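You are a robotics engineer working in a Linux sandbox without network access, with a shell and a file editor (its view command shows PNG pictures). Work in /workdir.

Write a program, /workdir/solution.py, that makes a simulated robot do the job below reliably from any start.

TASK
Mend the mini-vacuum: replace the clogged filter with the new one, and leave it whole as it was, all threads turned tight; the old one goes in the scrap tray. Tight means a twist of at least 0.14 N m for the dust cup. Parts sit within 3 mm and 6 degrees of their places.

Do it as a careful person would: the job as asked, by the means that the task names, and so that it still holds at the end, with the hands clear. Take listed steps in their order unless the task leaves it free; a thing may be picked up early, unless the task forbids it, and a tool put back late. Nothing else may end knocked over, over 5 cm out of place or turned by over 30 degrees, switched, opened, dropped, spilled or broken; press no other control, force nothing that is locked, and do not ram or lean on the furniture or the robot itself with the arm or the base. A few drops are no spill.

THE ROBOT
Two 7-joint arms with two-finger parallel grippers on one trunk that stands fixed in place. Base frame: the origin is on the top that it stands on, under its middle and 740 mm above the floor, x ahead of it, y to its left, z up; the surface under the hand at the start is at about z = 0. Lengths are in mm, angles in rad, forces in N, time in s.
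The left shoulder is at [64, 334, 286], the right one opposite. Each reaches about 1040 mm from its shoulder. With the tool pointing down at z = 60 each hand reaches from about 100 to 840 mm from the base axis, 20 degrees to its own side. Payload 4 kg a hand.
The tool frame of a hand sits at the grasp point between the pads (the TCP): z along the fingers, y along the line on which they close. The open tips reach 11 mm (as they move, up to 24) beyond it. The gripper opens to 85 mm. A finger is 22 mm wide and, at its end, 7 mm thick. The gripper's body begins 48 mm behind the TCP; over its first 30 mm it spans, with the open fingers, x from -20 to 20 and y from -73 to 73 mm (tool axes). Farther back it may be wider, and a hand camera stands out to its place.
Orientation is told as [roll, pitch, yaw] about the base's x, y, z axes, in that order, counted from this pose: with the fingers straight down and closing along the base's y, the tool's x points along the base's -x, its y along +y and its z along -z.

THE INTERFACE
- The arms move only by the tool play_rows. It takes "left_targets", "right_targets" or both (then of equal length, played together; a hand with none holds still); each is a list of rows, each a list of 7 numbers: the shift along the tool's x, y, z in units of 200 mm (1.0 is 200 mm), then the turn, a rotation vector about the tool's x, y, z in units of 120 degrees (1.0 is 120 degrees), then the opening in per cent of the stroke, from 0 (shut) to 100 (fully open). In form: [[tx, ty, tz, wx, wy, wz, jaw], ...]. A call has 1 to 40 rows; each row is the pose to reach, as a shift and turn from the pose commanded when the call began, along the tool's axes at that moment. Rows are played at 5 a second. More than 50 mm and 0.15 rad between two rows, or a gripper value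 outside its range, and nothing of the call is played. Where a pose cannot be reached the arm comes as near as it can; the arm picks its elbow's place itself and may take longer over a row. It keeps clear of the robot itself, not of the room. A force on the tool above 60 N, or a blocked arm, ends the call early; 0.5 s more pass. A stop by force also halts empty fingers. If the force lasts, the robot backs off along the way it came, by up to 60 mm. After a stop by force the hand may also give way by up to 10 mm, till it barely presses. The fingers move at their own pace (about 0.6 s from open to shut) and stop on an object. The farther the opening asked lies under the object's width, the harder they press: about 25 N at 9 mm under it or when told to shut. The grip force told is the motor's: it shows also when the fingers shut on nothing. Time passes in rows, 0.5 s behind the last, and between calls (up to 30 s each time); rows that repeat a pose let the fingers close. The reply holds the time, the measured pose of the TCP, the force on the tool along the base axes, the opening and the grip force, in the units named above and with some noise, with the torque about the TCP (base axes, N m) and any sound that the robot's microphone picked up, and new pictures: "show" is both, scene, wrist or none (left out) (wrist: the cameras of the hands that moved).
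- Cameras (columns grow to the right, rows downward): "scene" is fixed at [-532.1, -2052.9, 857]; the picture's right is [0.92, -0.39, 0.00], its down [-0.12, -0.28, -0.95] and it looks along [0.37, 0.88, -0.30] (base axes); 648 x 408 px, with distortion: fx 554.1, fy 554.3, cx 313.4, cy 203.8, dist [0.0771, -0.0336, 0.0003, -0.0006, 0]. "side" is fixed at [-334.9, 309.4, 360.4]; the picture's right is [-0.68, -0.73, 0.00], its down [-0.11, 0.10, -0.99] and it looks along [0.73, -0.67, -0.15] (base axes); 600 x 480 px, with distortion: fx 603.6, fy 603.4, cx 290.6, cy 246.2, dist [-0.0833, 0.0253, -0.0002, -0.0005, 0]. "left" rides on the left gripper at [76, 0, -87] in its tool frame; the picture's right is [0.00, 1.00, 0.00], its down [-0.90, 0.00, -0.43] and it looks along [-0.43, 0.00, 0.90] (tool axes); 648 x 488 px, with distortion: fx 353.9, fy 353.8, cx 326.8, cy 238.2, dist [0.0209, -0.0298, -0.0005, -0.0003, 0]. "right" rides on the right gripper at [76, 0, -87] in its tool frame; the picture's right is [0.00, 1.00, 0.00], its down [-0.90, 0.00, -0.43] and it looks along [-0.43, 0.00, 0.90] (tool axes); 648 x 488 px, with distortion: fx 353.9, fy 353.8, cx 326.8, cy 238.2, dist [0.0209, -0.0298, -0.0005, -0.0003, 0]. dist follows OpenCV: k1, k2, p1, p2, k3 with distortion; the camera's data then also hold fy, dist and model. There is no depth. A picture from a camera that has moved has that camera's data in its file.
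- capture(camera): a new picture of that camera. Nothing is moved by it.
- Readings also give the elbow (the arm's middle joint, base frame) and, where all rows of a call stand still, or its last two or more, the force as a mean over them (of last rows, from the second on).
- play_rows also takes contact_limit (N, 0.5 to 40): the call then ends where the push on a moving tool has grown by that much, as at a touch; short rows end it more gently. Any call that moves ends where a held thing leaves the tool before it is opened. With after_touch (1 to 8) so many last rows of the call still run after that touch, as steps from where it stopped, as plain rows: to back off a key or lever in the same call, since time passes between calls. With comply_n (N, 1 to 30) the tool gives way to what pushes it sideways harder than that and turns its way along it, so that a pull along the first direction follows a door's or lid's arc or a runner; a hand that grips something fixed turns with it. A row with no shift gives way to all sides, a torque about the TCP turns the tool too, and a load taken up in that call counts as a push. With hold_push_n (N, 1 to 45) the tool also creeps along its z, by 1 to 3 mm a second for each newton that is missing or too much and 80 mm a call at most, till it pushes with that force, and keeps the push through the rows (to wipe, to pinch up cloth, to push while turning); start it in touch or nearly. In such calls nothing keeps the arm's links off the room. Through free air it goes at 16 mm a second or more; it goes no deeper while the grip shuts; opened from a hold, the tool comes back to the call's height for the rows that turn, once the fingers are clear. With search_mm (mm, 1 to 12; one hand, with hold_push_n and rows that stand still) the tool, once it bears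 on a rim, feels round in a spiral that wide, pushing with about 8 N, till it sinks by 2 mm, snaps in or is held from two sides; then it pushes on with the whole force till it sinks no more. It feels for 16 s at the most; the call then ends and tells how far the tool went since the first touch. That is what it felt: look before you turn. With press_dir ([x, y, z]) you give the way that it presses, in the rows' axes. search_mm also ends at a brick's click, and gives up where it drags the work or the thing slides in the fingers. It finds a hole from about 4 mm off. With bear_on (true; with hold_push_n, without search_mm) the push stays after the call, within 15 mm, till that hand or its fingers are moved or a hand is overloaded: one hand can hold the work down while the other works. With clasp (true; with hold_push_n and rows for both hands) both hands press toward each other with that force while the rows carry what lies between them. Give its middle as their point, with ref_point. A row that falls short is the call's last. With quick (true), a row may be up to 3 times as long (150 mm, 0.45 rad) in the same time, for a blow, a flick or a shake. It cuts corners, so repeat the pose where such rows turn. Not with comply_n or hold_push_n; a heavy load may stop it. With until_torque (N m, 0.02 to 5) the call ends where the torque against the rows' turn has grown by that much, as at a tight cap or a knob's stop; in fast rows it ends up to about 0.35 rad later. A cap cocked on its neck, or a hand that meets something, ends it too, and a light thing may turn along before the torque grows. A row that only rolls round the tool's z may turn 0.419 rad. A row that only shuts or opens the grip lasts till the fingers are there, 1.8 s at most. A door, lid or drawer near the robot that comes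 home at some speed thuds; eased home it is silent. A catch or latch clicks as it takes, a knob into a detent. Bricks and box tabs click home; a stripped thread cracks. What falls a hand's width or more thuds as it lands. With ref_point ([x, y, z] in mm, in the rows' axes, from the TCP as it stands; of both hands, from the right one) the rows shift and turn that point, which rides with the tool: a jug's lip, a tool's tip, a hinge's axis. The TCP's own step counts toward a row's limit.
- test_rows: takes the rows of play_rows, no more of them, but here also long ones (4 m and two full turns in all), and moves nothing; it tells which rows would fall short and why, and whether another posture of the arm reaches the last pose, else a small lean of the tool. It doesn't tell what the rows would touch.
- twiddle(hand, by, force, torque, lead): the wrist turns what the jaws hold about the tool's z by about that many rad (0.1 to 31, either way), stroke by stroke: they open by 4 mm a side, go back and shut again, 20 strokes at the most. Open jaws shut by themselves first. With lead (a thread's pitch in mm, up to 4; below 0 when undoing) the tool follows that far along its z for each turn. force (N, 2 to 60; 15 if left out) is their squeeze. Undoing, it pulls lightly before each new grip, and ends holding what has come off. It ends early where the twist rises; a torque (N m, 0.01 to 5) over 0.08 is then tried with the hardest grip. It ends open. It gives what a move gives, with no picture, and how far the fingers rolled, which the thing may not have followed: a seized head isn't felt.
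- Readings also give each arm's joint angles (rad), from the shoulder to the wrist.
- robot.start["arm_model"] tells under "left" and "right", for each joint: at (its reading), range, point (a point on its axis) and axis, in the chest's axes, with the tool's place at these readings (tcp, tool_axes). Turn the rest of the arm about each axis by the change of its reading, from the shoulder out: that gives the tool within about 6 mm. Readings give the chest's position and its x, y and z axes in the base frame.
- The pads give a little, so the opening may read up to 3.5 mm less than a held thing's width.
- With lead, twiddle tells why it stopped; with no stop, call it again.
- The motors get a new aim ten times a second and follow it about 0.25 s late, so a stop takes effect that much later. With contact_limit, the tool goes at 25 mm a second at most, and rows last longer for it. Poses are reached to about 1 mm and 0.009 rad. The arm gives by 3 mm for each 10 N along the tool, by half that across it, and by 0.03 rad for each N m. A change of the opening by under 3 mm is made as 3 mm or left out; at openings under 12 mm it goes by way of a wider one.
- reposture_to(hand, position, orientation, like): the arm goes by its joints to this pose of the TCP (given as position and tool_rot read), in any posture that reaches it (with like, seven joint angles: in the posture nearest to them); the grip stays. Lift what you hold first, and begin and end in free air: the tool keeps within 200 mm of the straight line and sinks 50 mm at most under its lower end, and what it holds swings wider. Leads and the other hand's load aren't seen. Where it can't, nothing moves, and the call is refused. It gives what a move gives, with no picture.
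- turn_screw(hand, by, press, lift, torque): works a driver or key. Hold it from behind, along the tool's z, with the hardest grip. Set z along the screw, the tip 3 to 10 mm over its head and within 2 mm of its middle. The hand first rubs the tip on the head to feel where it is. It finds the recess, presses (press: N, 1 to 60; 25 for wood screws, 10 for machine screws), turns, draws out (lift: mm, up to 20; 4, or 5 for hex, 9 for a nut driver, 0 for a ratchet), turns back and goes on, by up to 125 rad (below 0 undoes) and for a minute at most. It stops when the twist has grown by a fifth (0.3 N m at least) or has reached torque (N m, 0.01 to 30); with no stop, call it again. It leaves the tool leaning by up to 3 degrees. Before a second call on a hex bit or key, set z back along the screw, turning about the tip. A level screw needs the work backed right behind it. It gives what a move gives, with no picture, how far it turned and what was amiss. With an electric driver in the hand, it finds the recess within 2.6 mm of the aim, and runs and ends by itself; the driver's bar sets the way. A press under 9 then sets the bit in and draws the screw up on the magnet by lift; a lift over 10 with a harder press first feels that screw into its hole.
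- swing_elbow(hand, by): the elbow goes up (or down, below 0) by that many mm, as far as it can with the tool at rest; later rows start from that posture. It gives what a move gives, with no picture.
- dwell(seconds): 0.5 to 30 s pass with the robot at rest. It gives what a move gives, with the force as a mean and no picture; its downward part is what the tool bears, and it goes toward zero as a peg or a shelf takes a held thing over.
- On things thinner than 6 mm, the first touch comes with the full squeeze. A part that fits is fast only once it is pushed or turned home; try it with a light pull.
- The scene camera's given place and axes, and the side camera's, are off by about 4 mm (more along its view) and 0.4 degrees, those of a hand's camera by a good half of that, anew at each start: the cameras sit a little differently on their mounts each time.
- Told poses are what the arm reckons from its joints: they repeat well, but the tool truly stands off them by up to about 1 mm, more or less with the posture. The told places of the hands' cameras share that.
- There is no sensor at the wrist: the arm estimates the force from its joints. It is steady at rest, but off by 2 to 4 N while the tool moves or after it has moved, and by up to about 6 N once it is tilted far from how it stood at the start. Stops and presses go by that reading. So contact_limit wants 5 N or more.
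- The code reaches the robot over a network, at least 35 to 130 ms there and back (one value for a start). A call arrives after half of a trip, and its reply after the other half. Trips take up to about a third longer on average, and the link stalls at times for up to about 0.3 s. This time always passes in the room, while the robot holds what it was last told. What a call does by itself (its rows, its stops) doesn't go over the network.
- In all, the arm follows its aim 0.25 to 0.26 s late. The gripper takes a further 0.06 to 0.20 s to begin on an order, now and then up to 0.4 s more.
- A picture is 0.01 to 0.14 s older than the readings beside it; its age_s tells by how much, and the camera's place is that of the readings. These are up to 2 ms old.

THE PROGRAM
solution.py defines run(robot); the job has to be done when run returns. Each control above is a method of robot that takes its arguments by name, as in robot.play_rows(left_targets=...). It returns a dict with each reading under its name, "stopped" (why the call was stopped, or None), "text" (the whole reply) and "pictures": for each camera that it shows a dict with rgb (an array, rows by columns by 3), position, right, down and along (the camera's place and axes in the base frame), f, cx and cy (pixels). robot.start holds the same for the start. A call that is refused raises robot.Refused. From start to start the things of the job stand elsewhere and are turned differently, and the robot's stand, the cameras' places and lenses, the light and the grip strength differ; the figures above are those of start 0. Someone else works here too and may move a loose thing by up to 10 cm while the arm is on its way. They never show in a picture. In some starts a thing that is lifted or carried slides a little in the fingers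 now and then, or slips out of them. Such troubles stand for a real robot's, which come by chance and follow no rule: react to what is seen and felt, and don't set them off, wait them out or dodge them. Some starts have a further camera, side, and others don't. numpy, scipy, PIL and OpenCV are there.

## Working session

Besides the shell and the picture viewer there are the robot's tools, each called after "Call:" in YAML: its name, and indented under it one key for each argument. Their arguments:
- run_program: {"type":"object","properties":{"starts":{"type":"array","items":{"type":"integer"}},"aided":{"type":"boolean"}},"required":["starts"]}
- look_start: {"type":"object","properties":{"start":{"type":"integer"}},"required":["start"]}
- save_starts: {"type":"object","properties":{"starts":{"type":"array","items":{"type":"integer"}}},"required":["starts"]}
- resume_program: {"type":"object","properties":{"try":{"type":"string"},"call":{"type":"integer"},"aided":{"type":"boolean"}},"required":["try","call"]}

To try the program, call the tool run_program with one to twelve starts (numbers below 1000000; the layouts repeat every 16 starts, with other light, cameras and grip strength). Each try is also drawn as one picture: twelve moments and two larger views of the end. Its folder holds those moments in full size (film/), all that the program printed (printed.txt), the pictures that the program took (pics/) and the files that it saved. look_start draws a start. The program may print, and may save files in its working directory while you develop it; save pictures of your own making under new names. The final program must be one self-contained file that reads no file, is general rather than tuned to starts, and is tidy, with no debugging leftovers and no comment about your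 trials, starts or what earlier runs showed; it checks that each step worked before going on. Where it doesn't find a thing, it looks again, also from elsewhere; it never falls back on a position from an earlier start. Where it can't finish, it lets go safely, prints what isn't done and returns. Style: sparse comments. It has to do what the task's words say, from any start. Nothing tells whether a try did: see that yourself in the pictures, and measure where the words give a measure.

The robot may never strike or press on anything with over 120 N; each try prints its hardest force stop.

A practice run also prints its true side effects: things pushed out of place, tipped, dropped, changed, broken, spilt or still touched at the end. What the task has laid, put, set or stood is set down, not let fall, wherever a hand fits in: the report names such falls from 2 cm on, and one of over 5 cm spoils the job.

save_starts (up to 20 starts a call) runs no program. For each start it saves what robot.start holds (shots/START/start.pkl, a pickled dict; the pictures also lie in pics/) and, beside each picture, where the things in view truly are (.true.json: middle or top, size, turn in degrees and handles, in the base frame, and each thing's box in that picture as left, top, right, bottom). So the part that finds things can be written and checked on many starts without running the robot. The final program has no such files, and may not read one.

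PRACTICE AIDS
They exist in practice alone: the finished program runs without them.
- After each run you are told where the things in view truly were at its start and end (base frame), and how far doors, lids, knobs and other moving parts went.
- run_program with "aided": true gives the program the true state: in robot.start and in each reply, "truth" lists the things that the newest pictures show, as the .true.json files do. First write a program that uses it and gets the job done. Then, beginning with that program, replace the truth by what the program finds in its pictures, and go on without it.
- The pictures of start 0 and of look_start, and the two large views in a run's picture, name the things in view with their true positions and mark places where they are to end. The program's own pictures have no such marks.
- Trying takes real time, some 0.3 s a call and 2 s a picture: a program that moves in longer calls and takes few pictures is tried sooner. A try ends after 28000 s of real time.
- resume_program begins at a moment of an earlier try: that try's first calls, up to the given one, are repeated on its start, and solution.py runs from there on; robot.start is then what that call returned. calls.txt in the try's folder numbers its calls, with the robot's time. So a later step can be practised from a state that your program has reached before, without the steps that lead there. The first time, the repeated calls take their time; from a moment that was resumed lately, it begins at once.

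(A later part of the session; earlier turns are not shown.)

Call:
run_program:
  starts: [220,221,222,223,224,225,226,227,228,229,230,231]
  aided: true

```text
start 220: the program ran to its end; ended at 964 s after 416 calls; force stops 0; side effects: sv clogged was dropped, not set down; picture: runs/039_start220/film.png
truly, at the start (base frame, mm): vacuum motor unit middle [330.0, -200.0, 69.0], turned -90.0 degrees; new filter middle [189.0, -360.0, 30.0], turned -156.0 degrees; dust cup middle [330.0, -200.0, 168.0], turned -90.0 degrees; crevice nozzle middle [330.0, -200.0, 227.0], turned -90.0 degrees; scrap top [299.0, -335.0, 4.0], turned -98.0 degrees; mophead leaflet middle [439.0, -660.0, 133.0], turned -90.0 degrees; green spray head middle [485.0, 9.0, 56.0], turned -90.0 degrees; blue spray head middle [410.0, 9.0, 56.0], turned -90.0 degrees; yellow spray head middle [335.0, 9.0, 56.0], turned -90.0 degrees; vacuum leaflet middle [654.0, -199.0, 133.0], turned -87.0 degrees; peg board middle [410.0, 5.0, 26.0], turned -90.0 degrees; swivel post middle [220.0, -450.0, 28.0], turned 0.0 degrees; dosing cup middle [255.0, -5.0, 28.0], turned -90.0 degrees; mop frame middle [190.0, -645.0, 24.0], turned -90.0 degrees; scrap tray middle [299.0, -335.0, 15.0], turned -98.0 degrees
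truly, at the end (base frame, mm): vacuum motor unit middle [330.0, -200.0, 69.0], turned -89.0 degrees; new filter middle [189.0, -360.0, 30.0], turned -156.0 degrees; foam sleeve middle [158.0, -48.0, 22.0], turned -113.0 degrees; mesh shroud middle [452.0, -118.0, 30.0], turned -41.0 degrees; dust cup middle [453.0, -328.0, 50.0], turned 22.0 degrees; crevice nozzle middle [453.0, -328.0, 109.0], turned 22.0 degrees; clogged filter middle [294.0, -261.0, 13.0], turned 82.0 degrees; scrap top [299.0, -335.0, 4.0], turned -98.0 degrees; yellow spray head middle [335.0, 9.0, 56.0], turned -90.0 degrees; blue spray head middle [410.0, 9.0, 56.0], turned -90.0 degrees; sprayer leaflet middle [669.0, 250.0, 133.0], turned -90.0 degrees; dosing cup middle [255.0, -5.0, 28.0], turned -90.0 degrees; scrap tray middle [299.0, -335.0, 15.0], turned -98.0 degrees; green spray head middle [485.0, 9.0, 56.0], turned -90.0 degrees; peg board middle [410.0, 5.0, 26.0], turned -90.0 degrees; green screw collar middle [255.0, 70.0, 18.0], turned -90.0 degrees
calls 416 sim 964 real 1611 cpu 497  the hand cannot get at the clogged filter. | the hand cannot get at the clogged filter. | the hand cannot get at the clogged filter. | the hand cannot get at the clogged filter. | the hand cannot get at the clogged filter. | Not finished, because the hand cannot get at the clogged filter.

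start 221: the program ran to its end; ended at 492 s after 260 calls; force stops 0; side effects: none; picture: runs/039_start221/film.png
truly, at the start (base frame, mm): vacuum motor unit middle [280.0, -250.0, 69.0], turned -90.0 degrees; new filter middle [340.0, -195.0, 30.0], turned -22.0 degrees; dust cup middle [280.0, -250.0, 168.0], turned -90.0 degrees; crevice nozzle middle [280.0, -250.0, 227.0], turned -90.0 degrees; scrap top [411.0, -343.0, 4.0], turned -88.0 degrees; blue spray head middle [360.0, -41.0, 56.0], turned -90.0 degrees; green spray head middle [435.0, -41.0, 56.0], turned -90.0 degrees; mophead leaflet middle [389.0, -710.0, 133.0], turned -90.0 degrees; yellow spray head middle [285.0, -41.0, 56.0], turned -90.0 degrees; light switch rocker middle [735.0, -700.0, 453.0], turned to 7.0 degrees (shut -7.0, open 7.0); scrap tray middle [411.0, -343.0, 15.0], turned -88.0 degrees; peg board middle [360.0, -45.0, 26.0], turned -90.0 degrees
truly, at the end (base frame, mm): vacuum motor unit middle [279.0, -250.0, 69.0], turned -92.0 degrees; new filter middle [279.0, -249.0, 140.0], turned -7.0 degrees; dust cup middle [279.0, -250.0, 168.0], turned 83.0 degrees; crevice nozzle middle [279.0, -250.0, 227.0], turned 83.0 degrees; clogged filter middle [410.0, -343.0, 34.0], turned -132.0 degrees; scrap top [411.0, -343.0, 4.0], turned -88.0 degrees; yellow spray head middle [285.0, -41.0, 56.0], turned -90.0 degrees; sprayer leaflet middle [619.0, 200.0, 133.0], turned -90.0 degrees; blue spray head middle [360.0, -41.0, 56.0], turned -90.0 degrees; dosing cup middle [205.0, -55.0, 28.0], turned -90.0 degrees; green spray head middle [435.0, -41.0, 56.0], turned -90.0 degrees; green screw collar middle [205.0, 20.0, 18.0], turned -90.0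 degrees; peg board middle [360.0, -45.0, 26.0], turned -90.0 degrees; scrap tray middle [411.0, -343.0, 15.0], turned -88.0 degrees
truly, parts that move: light switch rocker turns from -7 (shut) to 7 (open) degrees: 7 at the start, 7 to 7 on the way, 7 at the end
calls 260 sim 492 real 816 cpu 58  INJECTED drop at row 22 of 38 travel<go_above | the dust cup slipped out of the fingers. | INJECTED drop at row 1 of 6 rise<lift | the foam sleeve slipped out of the fingers. | Done:

start 222: the program ran to its end; ended at 404 s after 249 calls; force stops 0; side effects: none; picture: runs/039_start222/film.png
truly, at the start (base frame, mm): vacuum motor unit middle [230.0, -200.0, 69.0], turned -90.0 degrees; new filter middle [102.0, -176.0, 30.0], turned -139.0 degrees; dust cup middle [230.0, -200.0, 168.0], turned -90.0 degrees; crevice nozzle middle [230.0, -200.0, 227.0], turned -90.0 degrees; scrap top [255.0, -326.0, 4.0], turned 166.0 degrees; mophead leaflet middle [339.0, -660.0, 133.0], turned -90.0 degrees; light switch rocker middle [685.0, -650.0, 453.0], turned to 7.0 degrees (shut -7.0, open 7.0); green spray head middle [385.0, 9.0, 56.0], turned -90.0 degrees; vacuum leaflet middle [559.0, -306.0, 133.0], turned -93.0 degrees; blue spray head middle [310.0, 9.0, 56.0], turned -90.0 degrees; yellow spray head middle [235.0, 9.0, 56.0], turned -90.0 degrees; scrap tray middle [255.0, -326.0, 15.0], turned 166.0 degrees; peg board middle [310.0, 5.0, 26.0], turned -90.0 degrees
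truly, at the end (base frame, mm): vacuum motor unit middle [230.0, -200.0, 69.0], turned -90.0 degrees; new filter middle [231.0, -200.0, 140.0], turned 180.0 degrees; foam sleeve middle [231.0, -199.0, 140.0], turned -52.0 degrees; mesh shroud middle [514.0, -63.0, 21.0], turned 136.0 degrees; dust cup middle [366.0, -342.0, 50.0], turned 9.0 degrees; crevice nozzle middle [366.0, -342.0, 109.0], turned 9.0 degrees; clogged filter middle [256.0, -325.0, 34.0], turned -79.0 degrees; scrap top [254.0, -326.0, 4.0], turned 166.0 degrees; sprayer leaflet middle [569.0, 250.0, 133.0], turned -90.0 degrees; scrap tray middle [254.0, -326.0, 15.0], turned 166.0 degrees; swivel post middle [120.0, -450.0, 28.0], turned 0.0 degrees; yellow spray head middle [235.0, 9.0, 56.0], turned -90.0 degrees; cloth gripper middle [40.0, -450.0, 8.0], turned -90.0 degrees; green spray head middle [385.0, 9.0, 56.0], turned -90.0 degrees; dosing cup middle [155.0, -5.0, 28.0], turned -90.0 degrees; blue spray head middle [310.0, 9.0, 56.0], turned -90.0 degrees
truly, parts that move: light switch rocker turns from -7 (shut) to 7 (open) degrees: 7 at the start, 7 to 7 on the way, 7 at the end
calls 249 sim 404 real 658 cpu 73  INJECTED drop at row 2 of 6 rise<lift | the mesh shroud slipped out of the fingers. | INJECTED drop at row 9 of 14 travel<go_above | the mesh shroud slipped out of the fingers. | Not finished, because the mesh shroud is not to be seen.

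start 223: the program ran to its end; ended at 478 s after 260 calls; force stops 0; side effects: none; picture: runs/039_start223/film.png
truly, at the start (base frame, mm): vacuum motor unit middle [280.0, -200.0, 69.0], turned -90.0 degrees; new filter middle [159.0, -286.0, 30.0], turned 150.0 degrees; dust cup middle [280.0, -200.0, 168.0], turned -90.0 degrees; crevice nozzle middle [280.0, -200.0, 227.0], turned -90.0 degrees; scrap top [376.0, -353.0, 4.0], turned -67.0 degrees; blue spray head middle [360.0, 9.0, 56.0], turned -90.0 degrees; green spray head middle [435.0, 9.0, 56.0], turned -90.0 degrees; yellow spray head middle [285.0, 9.0, 56.0], turned -90.0 degrees; peg board middle [360.0, 5.0, 26.0], turned -90.0 degrees; scrap tray middle [376.0, -353.0, 15.0], turned -67.0 degrees; dosing cup middle [205.0, -5.0, 28.0], turned -90.0 degrees; vacuum leaflet middle [608.0, -228.0, 133.0], turned -90.0 degrees; mophead leaflet middle [389.0, -660.0, 133.0], turned -90.0 degrees; light switch rocker middle [735.0, -650.0, 453.0], turned to 7.0 degrees (shut -7.0, open 7.0)
truly, at the end (base frame, mm): vacuum motor unit middle [280.0, -201.0, 69.0], turned -90.0 degrees; new filter middle [280.0, -201.0, 140.0], turned -175.0 degrees; dust cup middle [280.0, -201.0, 168.0], turned -91.0 degrees; crevice nozzle middle [280.0, -201.0, 227.0], turned -91.0 degrees; clogged filter middle [378.0, -351.0, 34.0], turned -120.0 degrees; scrap top [376.0, -353.0, 4.0], turned -67.0 degrees; yellow spray head middle [285.0, 9.0, 56.0], turned -90.0 degrees; sprayer leaflet middle [619.0, 250.0, 133.0], turned -90.0 degrees; dosing cup middle [205.0, -5.0, 28.0], turned -90.0 degrees; blue spray head middle [360.0, 9.0, 56.0], turned -90.0 degrees; green spray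 head middle [435.0, 9.0, 56.0], turned -90.0 degrees; green screw collar middle [205.0, 70.0, 18.0], turned -90.0 degrees; peg board middle [360.0, 5.0, 26.0], turned -90.0 degrees; scrap tray middle [376.0, -353.0, 15.0], turned -67.0 degrees
truly, parts that move: light switch rocker turns from -7 (shut) to 7 (open) degrees: 7 at the start, 7 to 7 on the way, 7 at the end
calls 260 sim 478 real 817 cpu 57  INJECTED drop at row 12 of 17 travel<go_above | the foam sleeve slipped out of the fingers. | INJECTED drop at row 7 of 14 travel<go_above | the mesh shroud slipped out of the fingers. | Done:

start 224: the program ran to its end; ended at 679 s after 304 calls; force stops 0; side effects: sv clogged was dropped, not set down; picture: runs/039_start224/film.png
truly, at the start (base frame, mm): vacuum motor unit middle [230.0, -200.0, 69.0], turned -90.0 degrees; new filter middle [144.0, -363.0, 30.0], turned -21.0 degrees; dust cup middle [230.0, -200.0, 168.0], turned -90.0 degrees; crevice nozzle middle [230.0, -200.0, 227.0], turned -90.0 degrees; scrap top [274.0, -344.0, 4.0], turned -104.0 degrees; green spray head middle [385.0, 9.0, 56.0], turned -90.0 degrees; blue spray head middle [310.0, 9.0, 56.0], turned -90.0 degrees; light switch rocker middle [685.0, -650.0, 453.0], turned to 7.0 degrees (shut -7.0, open 7.0); yellow spray head middle [235.0, 9.0, 56.0], turned -90.0 degrees; vacuum leaflet middle [564.0, -239.0, 133.0], turned -90.0 degrees; mophead leaflet middle [339.0, -660.0, 133.0], turned -90.0 degrees; scrap tray middle [274.0, -344.0, 15.0], turned -104.0 degrees; peg board middle [310.0, 5.0, 26.0], turned -90.0 degrees
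truly, at the end (base frame, mm): vacuum motor unit middle [230.0, -200.0, 69.0], turned -90.0 degrees; new filter middle [144.0, -363.0, 30.0], turned -21.0 degrees; foam sleeve middle [170.0, -103.0, 22.0], turned -36.0 degrees; mesh shroud middle [352.0, -117.0, 30.0], turned -54.0 degrees; dust cup middle [282.0, -118.0, 50.0], turned -68.0 degrees; crevice nozzle middle [282.0, -118.0, 109.0], turned -68.0 degrees; clogged filter middle [318.0, -236.0, 13.0], turned 159.0 degrees; scrap top [274.0, -344.0, 4.0], turned -104.0 degrees; vacuum leaflet middle [564.0, -239.0, 133.0], turned -90.0 degrees; scrap tray middle [274.0, -344.0, 15.0], turned -104.0 degrees; blue spray head middle [310.0, 9.0, 56.0], turned -90.0 degrees; sprayer leaflet middle [569.0, 250.0, 133.0], turned -90.0 degrees; green spray head middle [385.0, 9.0, 56.0], turned -90.0 degrees; yellow spray head middle [235.0, 9.0, 56.0], turned -90.0 degrees; peg board middle [310.0, 5.0, 26.0], turned -90.0 degrees; dosing cup middle [155.0, -5.0, 28.0], turned -90.0 degrees
truly, parts that move: light switch rocker turns from -7 (shut) to 7 (open) degrees: 7 at the start, 7 to 7 on the way, 7 at the end
calls 304 sim 679 real 1200 cpu 250  the clogged filter is not where it was. | the clogged filter is not where it was. | the clogged filter is not where it was. | the clogged filter is not where it was. | the clogged filter is not where it was. | Not finished, because the clogged filter is not where it was.

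start 225: the program ran to its end; ended at 504 s after 256 calls; force stops 0; side effects: none; picture: runs/039_start225/film.png
truly, at the start (base frame, mm): vacuum motor unit middle [280.0, -200.0, 69.0], turned -90.0 degrees; new filter middle [310.0, -81.0, 30.0], turned -118.0 degrees; dust cup middle [280.0, -200.0, 168.0], turned -90.0 degrees; crevice nozzle middle [280.0, -200.0, 227.0], turned -90.0 degrees; scrap top [249.0, -329.0, 4.0], turned -89.0 degrees; blue spray head middle [360.0, 9.0, 56.0], turned -90.0 degrees; green spray head middle [435.0, 9.0, 56.0], turned -90.0 degrees; yellow spray head middle [285.0, 9.0, 56.0], turned -90.0 degrees; mophead leaflet middle [389.0, -660.0, 133.0], turned -90.0 degrees; scrap tray middle [249.0, -329.0, 15.0], turned -89.0 degrees; peg board middle [360.0, 5.0, 26.0], turned -90.0 degrees; swivel post middle [170.0, -450.0, 28.0], turned 0.0 degrees; vacuum leaflet middle [605.0, -192.0, 133.0], turned -90.0 degrees
truly, at the end (base frame, mm): vacuum motor unit middle [280.0, -201.0, 69.0], turned -90.0 degrees; new filter middle [281.0, -201.0, 140.0], turned -179.0 degrees; foam sleeve middle [86.0, -119.0, 17.0], turned 62.0 degrees; mesh shroud middle [417.0, -188.0, 30.0], turned -102.0 degrees; dust cup middle [411.0, -392.0, 28.0], turned -59.0 degrees; crevice nozzle middle [360.0, -422.0, 28.0], turned -59.0 degrees; clogged filter middle [252.0, -329.0, 34.0], turned -120.0 degrees; scrap top [249.0, -329.0, 4.0], turned -89.0 degrees; sprayer leaflet middle [619.0, 250.0, 133.0], turned -90.0 degrees; yellow spray head middle [285.0, 9.0, 56.0], turned -90.0 degrees; dosing cup middle [205.0, -5.0, 28.0], turned -90.0 degrees; blue spray head middle [360.0, 9.0, 56.0],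 turned -90.0 degrees; scrap tray middle [249.0, -329.0, 15.0], turned -89.0 degrees; green spray head middle [435.0, 9.0, 56.0], turned -90.0 degrees; green screw collar middle [205.0, 70.0, 18.0], turned -90.0 degrees
calls 256 sim 503 real 958 cpu 175  the hand cannot get at the foam sleeve. | the hand cannot get at the foam sleeve. | the hand cannot get at the foam sleeve. | the hand cannot get at the foam sleeve. | the hand cannot get at the foam sleeve. | Not finished, because the hand cannot get at the foam sleeve.

start 226: the program ran to its end; ended at 620 s after 318 calls; force stops 0; side effects: none; picture: runs/039_start226/film.png
truly, at the start (base frame, mm): vacuum motor unit middle [230.0, -200.0, 69.0], turned -90.0 degrees; new filter middle [188.0, -134.0, 30.0], turned 31.0 degrees; dust cup middle [230.0, -200.0, 168.0], turned -90.0 degrees; crevice nozzle middle [230.0, -200.0, 227.0], turned -90.0 degrees; scrap top [229.0, -348.0, 4.0], turned -94.0 degrees; mophead leaflet middle [339.0, -660.0, 133.0], turned -90.0 degrees; light switch rocker middle [685.0, -650.0, 453.0], turned to 7.0 degrees (shut -7.0, open 7.0); green spray head middle [385.0, 9.0, 56.0], turned -90.0 degrees; blue spray head middle [310.0, 9.0, 56.0], turned -90.0 degrees; vacuum leaflet middle [560.0, -232.0, 133.0], turned -90.0 degrees; yellow spray head middle [235.0, 9.0, 56.0], turned -90.0 degrees; peg board middle [310.0, 5.0, 26.0], turned -90.0 degrees; sprayer leaflet middle [569.0, 250.0, 133.0], turned -90.0 degrees
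truly, at the end (base frame, mm): vacuum motor unit middle [230.0, -201.0, 69.0], turned -90.0 degrees; new filter middle [230.0, -201.0, 140.0], turned -37.0 degrees; mesh shroud middle [230.0, -201.0, 148.0], turned -87.0 degrees; dust cup middle [215.0, -264.0, 28.0], turned 80.0 degrees; crevice nozzle middle [157.0, -254.0, 28.0], turned 80.0 degrees; clogged filter middle [227.0, -365.0, 34.0], turned -133.0 degrees; scrap top [225.0, -371.0, 4.0], turned -89.0 degrees; sprayer leaflet middle [569.0, 250.0, 133.0], turned -90.0 degrees; scrap tray middle [225.0, -371.0, 15.0], turned -89.0 degrees; swivel post middle [120.0, -450.0, 28.0], turned 0.0 degrees; cloth gripper middle [40.0, -450.0, 8.0], turned -90.0 degrees; green spray head middle [385.0, 9.0, 56.0], turned -90.0 degrees; yellow spray head middle [235.0, 9.0, 56.0], turned -90.0 degrees
truly, parts that move: light switch rocker turns from -7 (shut) to 7 (open) degrees: 7 at the start, 7 to 7 on the way, 7 at the end
calls 318 sim 620 real 1094 cpu 209  the hand cannot get at the dust cup. | the hand cannot get at the dust cup. | the hand cannot get at the dust cup. | the hand cannot get at the dust cup. | the hand cannot get at the dust cup. | Not finished, because the hand cannot get at the dust cup.

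start 227: the program ran to its end; ended at 645 s after 333 calls; force stops 0; side effects: none; picture: runs/039_start227/film.png
truly, at the start (base frame, mm): vacuum motor unit middle [230.0, -200.0, 69.0], turned -90.0 degrees; new filter middle [155.0, -143.0, 30.0], turned 159.0 degrees; dust cup middle [230.0, -200.0, 168.0], turned -90.0 degrees; crevice nozzle middle [230.0, -200.0, 227.0], turned -90.0 degrees; scrap top [279.0, -344.0, 4.0], turned -59.0 degrees; green spray head middle [385.0, 9.0, 56.0], turned -90.0 degrees; mophead leaflet middle [339.0, -660.0, 133.0], turned -90.0 degrees; blue spray head middle [310.0, 9.0, 56.0], turned -90.0 degrees; yellow spray head middle [235.0, 9.0, 56.0], turned -90.0 degrees; vacuum leaflet middle [556.0, -226.0, 133.0], turned -92.0 degrees; peg board middle [310.0, 5.0, 26.0], turned -90.0 degrees; scrap tray middle [279.0, -344.0, 15.0], turned -59.0 degrees
truly, at the end (base frame, mm): vacuum motor unit middle [229.0, -199.0, 69.0], turned -88.0 degrees; new filter middle [230.0, -199.0, 140.0], turned 81.0 degrees; foam sleeve middle [161.0, -235.0, 17.0], turned -57.0 degrees; mesh shroud middle [352.0, -117.0, 30.0], turned -54.0 degrees; dust cup middle [114.0, -116.0, 50.0], turned 38.0 degrees; crevice nozzle middle [114.0, -116.0, 109.0], turned 38.0 degrees; clogged filter middle [279.0, -343.0, 34.0], turned -119.0 degrees; scrap top [279.0, -344.0, 4.0], turned -59.0 degrees; sprayer leaflet middle [569.0, 250.0, 133.0], turned -90.0 degrees; scrap tray middle [279.0, -344.0, 15.0], turned -59.0 degrees; swivel post middle [120.0, -450.0, 28.0], turned 0.0 degrees; cloth gripper middle [40.0, -450.0, 8.0], turned -90.0 degrees; yellow spray head middle [235.0, 9.0, 56.0],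 turned -90.0 degrees; green spray head middle [385.0, 9.0, 56.0], turned -90.0 degrees
calls 333 sim 645 real 1086 cpu 190  the hand cannot get at the foam sleeve. | the hand cannot get at the foam sleeve. | the hand cannot get at the foam sleeve. | the hand cannot get at the foam sleeve. | the hand cannot get at the foam sleeve. | Not finished, because the hand cannot get at the foam sleeve.

start 228: the program ran to its end; ended at 657 s after 341 calls; force stops 0; side effects: none; picture: runs/039_start228/film.png
truly, at the start (base frame, mm): vacuum motor unit middle [280.0, -200.0, 69.0], turned -90.0 degrees; new filter middle [184.0, -147.0, 30.0], turned 19.0 degrees; dust cup middle [280.0, -200.0, 168.0], turned -90.0 degrees; crevice nozzle middle [280.0, -200.0, 227.0], turned -90.0 degrees; scrap top [229.0, -332.0, 4.0], turned -114.0 degrees; blue spray head middle [360.0, 9.0, 56.0], turned -90.0 degrees; green spray head middle [435.0, 9.0, 56.0], turned -90.0 degrees; yellow spray head middle [285.0, 9.0, 56.0], turned -90.0 degrees; mophead leaflet middle [389.0, -660.0, 133.0], turned -90.0 degrees; peg board middle [360.0, 5.0, 26.0], turned -90.0 degrees; vacuum leaflet middle [585.0, -197.0, 133.0], turned -93.0 degrees
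truly, at the end (base frame, mm): vacuum motor unit middle [280.0, -201.0, 69.0], turned -90.0 degrees; new filter middle [281.0, -201.0, 140.0], turned -46.0 degrees; dust cup middle [280.0, -201.0, 168.0], turned -92.0 degrees; crevice nozzle middle [280.0, -201.0, 227.0], turned -92.0 degrees; clogged filter middle [230.0, -330.0, 34.0], turned -126.0 degrees; scrap top [229.0, -332.0, 4.0], turned -114.0 degrees; sprayer leaflet middle [619.0, 250.0, 133.0], turned -90.0 degrees; scrap tray middle [229.0, -332.0, 15.0], turned -114.0 degrees; swivel post middle [170.0, -450.0, 28.0], turned 0.0 degrees; yellow spray head middle [285.0, 9.0, 56.0], turned -90.0 degrees; green spray head middle [435.0, 9.0, 56.0], turned -90.0 degrees; blue spray head middle [360.0, 9.0, 56.0], turned -90.0 degrees; cloth gripper middle [90.0, -450.0, 8.0], turned -90.0 degrees; vacuum leaflet middle [585.0, -197.0, 133.0], turned -93.0 degrees; dosing cup middle [205.0, -5.0, 28.0], turned -90.0 degrees
calls 341 sim 656 real 1139 cpu 101  INJECTED drop at row 5 of 6 rise<lift | the mesh shroud slipped out of the fingers. | INJECTED drop at row 10 of 18 travel<go_above | the foam sleeve slipped out of the fingers. | the hand cannot get at the foam sleeve. | Done:

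start 229: the program ran to its end; ended at 754 s after 316 calls; force stops 0; side effects: sv clogged was dropped, not set down; picture: runs/039_start229/film.png
truly, at the start (base frame, mm): vacuum motor unit middle [280.0, -200.0, 69.0], turned -90.0 degrees; new filter middle [165.0, -236.0, 30.0], turned -57.0 degrees; dust cup middle [280.0, -200.0, 168.0], turned -90.0 degrees; crevice nozzle middle [280.0, -200.0, 227.0], turned -90.0 degrees; scrap top [377.0, -364.0, 4.0], turned -87.0 degrees; blue spray head middle [360.0, 9.0, 56.0], turned -90.0 degrees; green spray head middle [435.0, 9.0, 56.0], turned -90.0 degrees; yellow spray head middle [285.0, 9.0, 56.0], turned -90.0 degrees; mophead leaflet middle [389.0, -660.0, 133.0], turned -90.0 degrees; peg board middle [360.0, 5.0, 26.0], turned -90.0 degrees; dosing cup middle [205.0, -5.0, 28.0], turned -90.0 degrees; scrap tray middle [377.0, -364.0, 15.0], turned -87.0 degrees; vacuum leaflet middle [599.0, -290.0, 133.0], turned -90.0 degrees; green screw collar middle [205.0, 70.0, 18.0], turned -90.0 degrees; swivel post middle [170.0, -450.0, 28.0], turned 0.0 degrees
truly, at the end (base frame, mm): vacuum motor unit middle [280.0, -200.0, 69.0], turned -90.0 degrees; new filter middle [193.0, -215.0, 14.0], turned -79.0 degrees; foam sleeve middle [123.0, -48.0, 22.0], turned -88.0 degrees; mesh shroud middle [403.0, -118.0, 30.0], turned -48.0 degrees; dust cup middle [417.0, -243.0, 50.0], turned -57.0 degrees; crevice nozzle middle [417.0, -243.0, 109.0], turned -57.0 degrees; clogged filter middle [378.0, -356.0, 34.0], turned -97.0 degrees; scrap top [377.0, -364.0, 4.0], turned -87.0 degrees; sprayer leaflet middle [619.0, 250.0, 133.0], turned -90.0 degrees; yellow spray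 head middle [285.0, 9.0, 56.0], turned -90.0 degrees; dosing cup middle [205.0, -5.0, 28.0], turned -90.0 degrees; blue spray head middle [360.0, 9.0, 56.0], turned -90.0 degrees; green spray head middle [435.0, 9.0, 56.0], turned -90.0 degrees; green screw collar middle [205.0, 70.0, 18.0], turned -90.0 degrees; swivel post middle [170.0, -450.0, 28.0], turned 0.0 degrees
calls 316 sim 754 real 1359 cpu 369  the hand cannot get at the new filter. | the hand cannot get at the new filter. | the hand cannot get at the new filter. | the hand cannot get at the new filter. | the hand cannot get at the new filter. | Not finished, because the hand cannot get at the new filter.

start 230: the program ran to its end; ended at 407 s after 190 calls; force stops 0; side effects: none; picture: runs/039_start230/film.png
truly, at the start (base frame, mm): vacuum motor unit middle [330.0, -200.0, 69.0], turned -90.0 degrees; new filter middle [188.0, -392.0, 30.0], turned 53.0 degrees; dust cup middle [330.0, -200.0, 168.0], turned -90.0 degrees; crevice nozzle middle [330.0, -200.0, 227.0], turned -90.0 degrees; scrap top [330.0, -357.0, 4.0], turned -95.0 degrees; mophead leaflet middle [439.0, -660.0, 133.0], turned -90.0 degrees; yellow spray head middle [335.0, 9.0, 56.0], turned -90.0 degrees; blue spray head middle [410.0, 9.0, 56.0], turned -90.0 degrees; green spray head middle [485.0, 9.0, 56.0], turned -90.0 degrees; swivel post middle [220.0, -450.0, 28.0], turned 0.0 degrees; scrap tray middle [330.0, -357.0, 15.0], turned -95.0 degrees; mop frame middle [190.0, -645.0, 24.0], turned -90.0 degrees; dosing cup middle [255.0, -5.0, 28.0], turned -90.0 degrees; peg board middle [410.0, 5.0, 26.0], turned -90.0 degrees
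truly, at the end (base frame, mm): vacuum motor unit middle [330.0, -201.0, 69.0], turned -89.0 degrees; new filter middle [339.0, -328.0, 17.0], turned 99.0 degrees; foam sleeve middle [159.0, -49.0, 22.0], turned -113.0 degrees; mesh shroud middle [466.0, -146.0, 30.0], turned -77.0 degrees; dust cup middle [464.0, -439.0, 30.0], turned 31.0 degrees; crevice nozzle middle [433.0, -389.0, 25.0], turned 31.0 degrees; clogged filter middle [330.0, -361.0, 34.0], turned -143.0 degrees; scrap top [328.0, -362.0, 4.0], turned -96.0 degrees; sprayer leaflet middle [669.0, 250.0, 133.0], turned -90.0 degrees; green spray head middle [485.0, 9.0, 56.0], turned -90.0 degrees; blue spray head middle [410.0, 9.0, 56.0], turned -90.0 degrees; dosing cup middle [255.0, -5.0, 28.0], turned -90.0 degrees; swivel post middle [220.0, -450.0, 28.0], turned 0.0 degrees; cloth gripper middle [140.0, -450.0, 8.0], turned -90.0 degrees; yellow spray head middle [335.0, 9.0, 56.0], turned -90.0 degrees; scrap tray middle [328.0, -362.0, 15.0], turned -96.0 degrees
calls 190 sim 406 real 846 cpu 162  INJECTED drop at row 12 of 29 travel<go_above | the dust cup slipped out of the fingers. | INJECTED drop at row 10 of 17 travel<go_above | the new filter slipped out of the fingers. | Not finished, because the new filter is not to be seen.

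start 231: the program ran to its end; ended at 252 s after 146 calls; force stops 0; side effects: none; picture: runs/039_start231/film.png
truly, at the start (base frame, mm): vacuum motor unit middle [280.0, -300.0, 69.0], turned -90.0 degrees; new filter middle [140.0, -341.0, 30.0], turned -48.0 degrees; dust cup middle [280.0, -300.0, 168.0], turned -90.0 degrees; crevice nozzle middle [280.0, -300.0, 227.0], turned -90.0 degrees; scrap top [269.0, -428.0, 4.0], turned 15.0 degrees; green spray head middle [435.0, -91.0, 56.0], turned -90.0 degrees; blue spray head middle [360.0, -91.0, 56.0], turned -90.0 degrees; yellow spray head middle [285.0, -91.0, 56.0], turned -90.0 degrees; peg board middle [360.0, -95.0, 26.0], turned -90.0 degrees; vacuum leaflet middle [609.0, -313.0, 133.0], turned -90.0 degrees; sprayer leaflet middle [619.0, 150.0, 133.0], turned -90.0 degrees; dosing cup middle [205.0, -105.0, 28.0], turned -90.0 degrees; green screw collar middle [205.0, -30.0, 18.0], turned -90.0 degrees; yellow screw collar middle [205.0, 40.0, 18.0], turned -90.0 degrees; scrap tray middle [269.0, -428.0, 15.0], turned 15.0 degrees; blue screw collar middle [205.0, 110.0, 18.0], turned -90.0 degrees
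truly, at the end (base frame, mm): vacuum motor unit middle [280.0, -300.0, 69.0], turned -90.0 degrees; new filter middle [140.0, -341.0, 30.0], turned -48.0 degrees; foam sleeve middle [397.0, -120.0, 34.0], turned -41.0 degrees; mesh shroud middle [417.0, -246.0, 30.0], turned -60.0 degrees; dust cup middle [402.0, -414.0, 50.0], turned 7.0 degrees; crevice nozzle middle [402.0, -414.0, 109.0], turned 7.0 degrees; clogged filter middle [280.0, -300.0, 140.0], turned -90.0 degrees; scrap top [269.0, -428.0, 4.0], turned 15.0 degrees; sprayer leaflet middle [619.0, 150.0, 133.0], turned -90.0 degrees; scrap tray middle [269.0, -428.0, 15.0], turned 15.0 degrees; swivel post middle [170.0, -550.0, 28.0], turned 0.0 degrees; yellow spray head middle [285.0, -91.0, 56.0], turned -90.0 degrees; cloth gripper middle [90.0, -550.0, 8.0], turned -90.0 degrees; dosing cup middle [205.0, -105.0, 28.0], turned -90.0 degrees; yellow bottle middle [450.0, 360.0, 61.0], turned -90.0 degrees; cloth gripper middle [15.0, -550.0, 8.0], turned -90.0 degrees
calls 146 sim 252 real 468 cpu 49  INJECTED drop at row 9 of 22 travel<go_above | the foam sleeve slipped out of the fingers. | Not finished, because the foam sleeve is not to be seen.
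```

```bash
cd /workdir; wc -l src/*.py; cat build.sh
```

```text
  286 src/core.py
   87 src/dev.py
   16 src/exp.py
   99 src/eyes.py
  582 src/job.py
   86 src/parts.py
  211 src/plan.py
  266 src/sight.py
   24 src/truth_eyes.py
 1657 total
#!/bin/bash
# build.sh dev|final
cd /workdir/src
case $1 in
 dev) cat core.py sight.py parts.py eyes.py plan.py job.py dev.py ;;
 final) cat core.py sight.py parts.py eyes.py plan.py job.py ;;
esac > ../solution.py
python3 -c "import ast;ast.parse(open('/workdir/solution.py').read())" && wc -l ../solution.py
```

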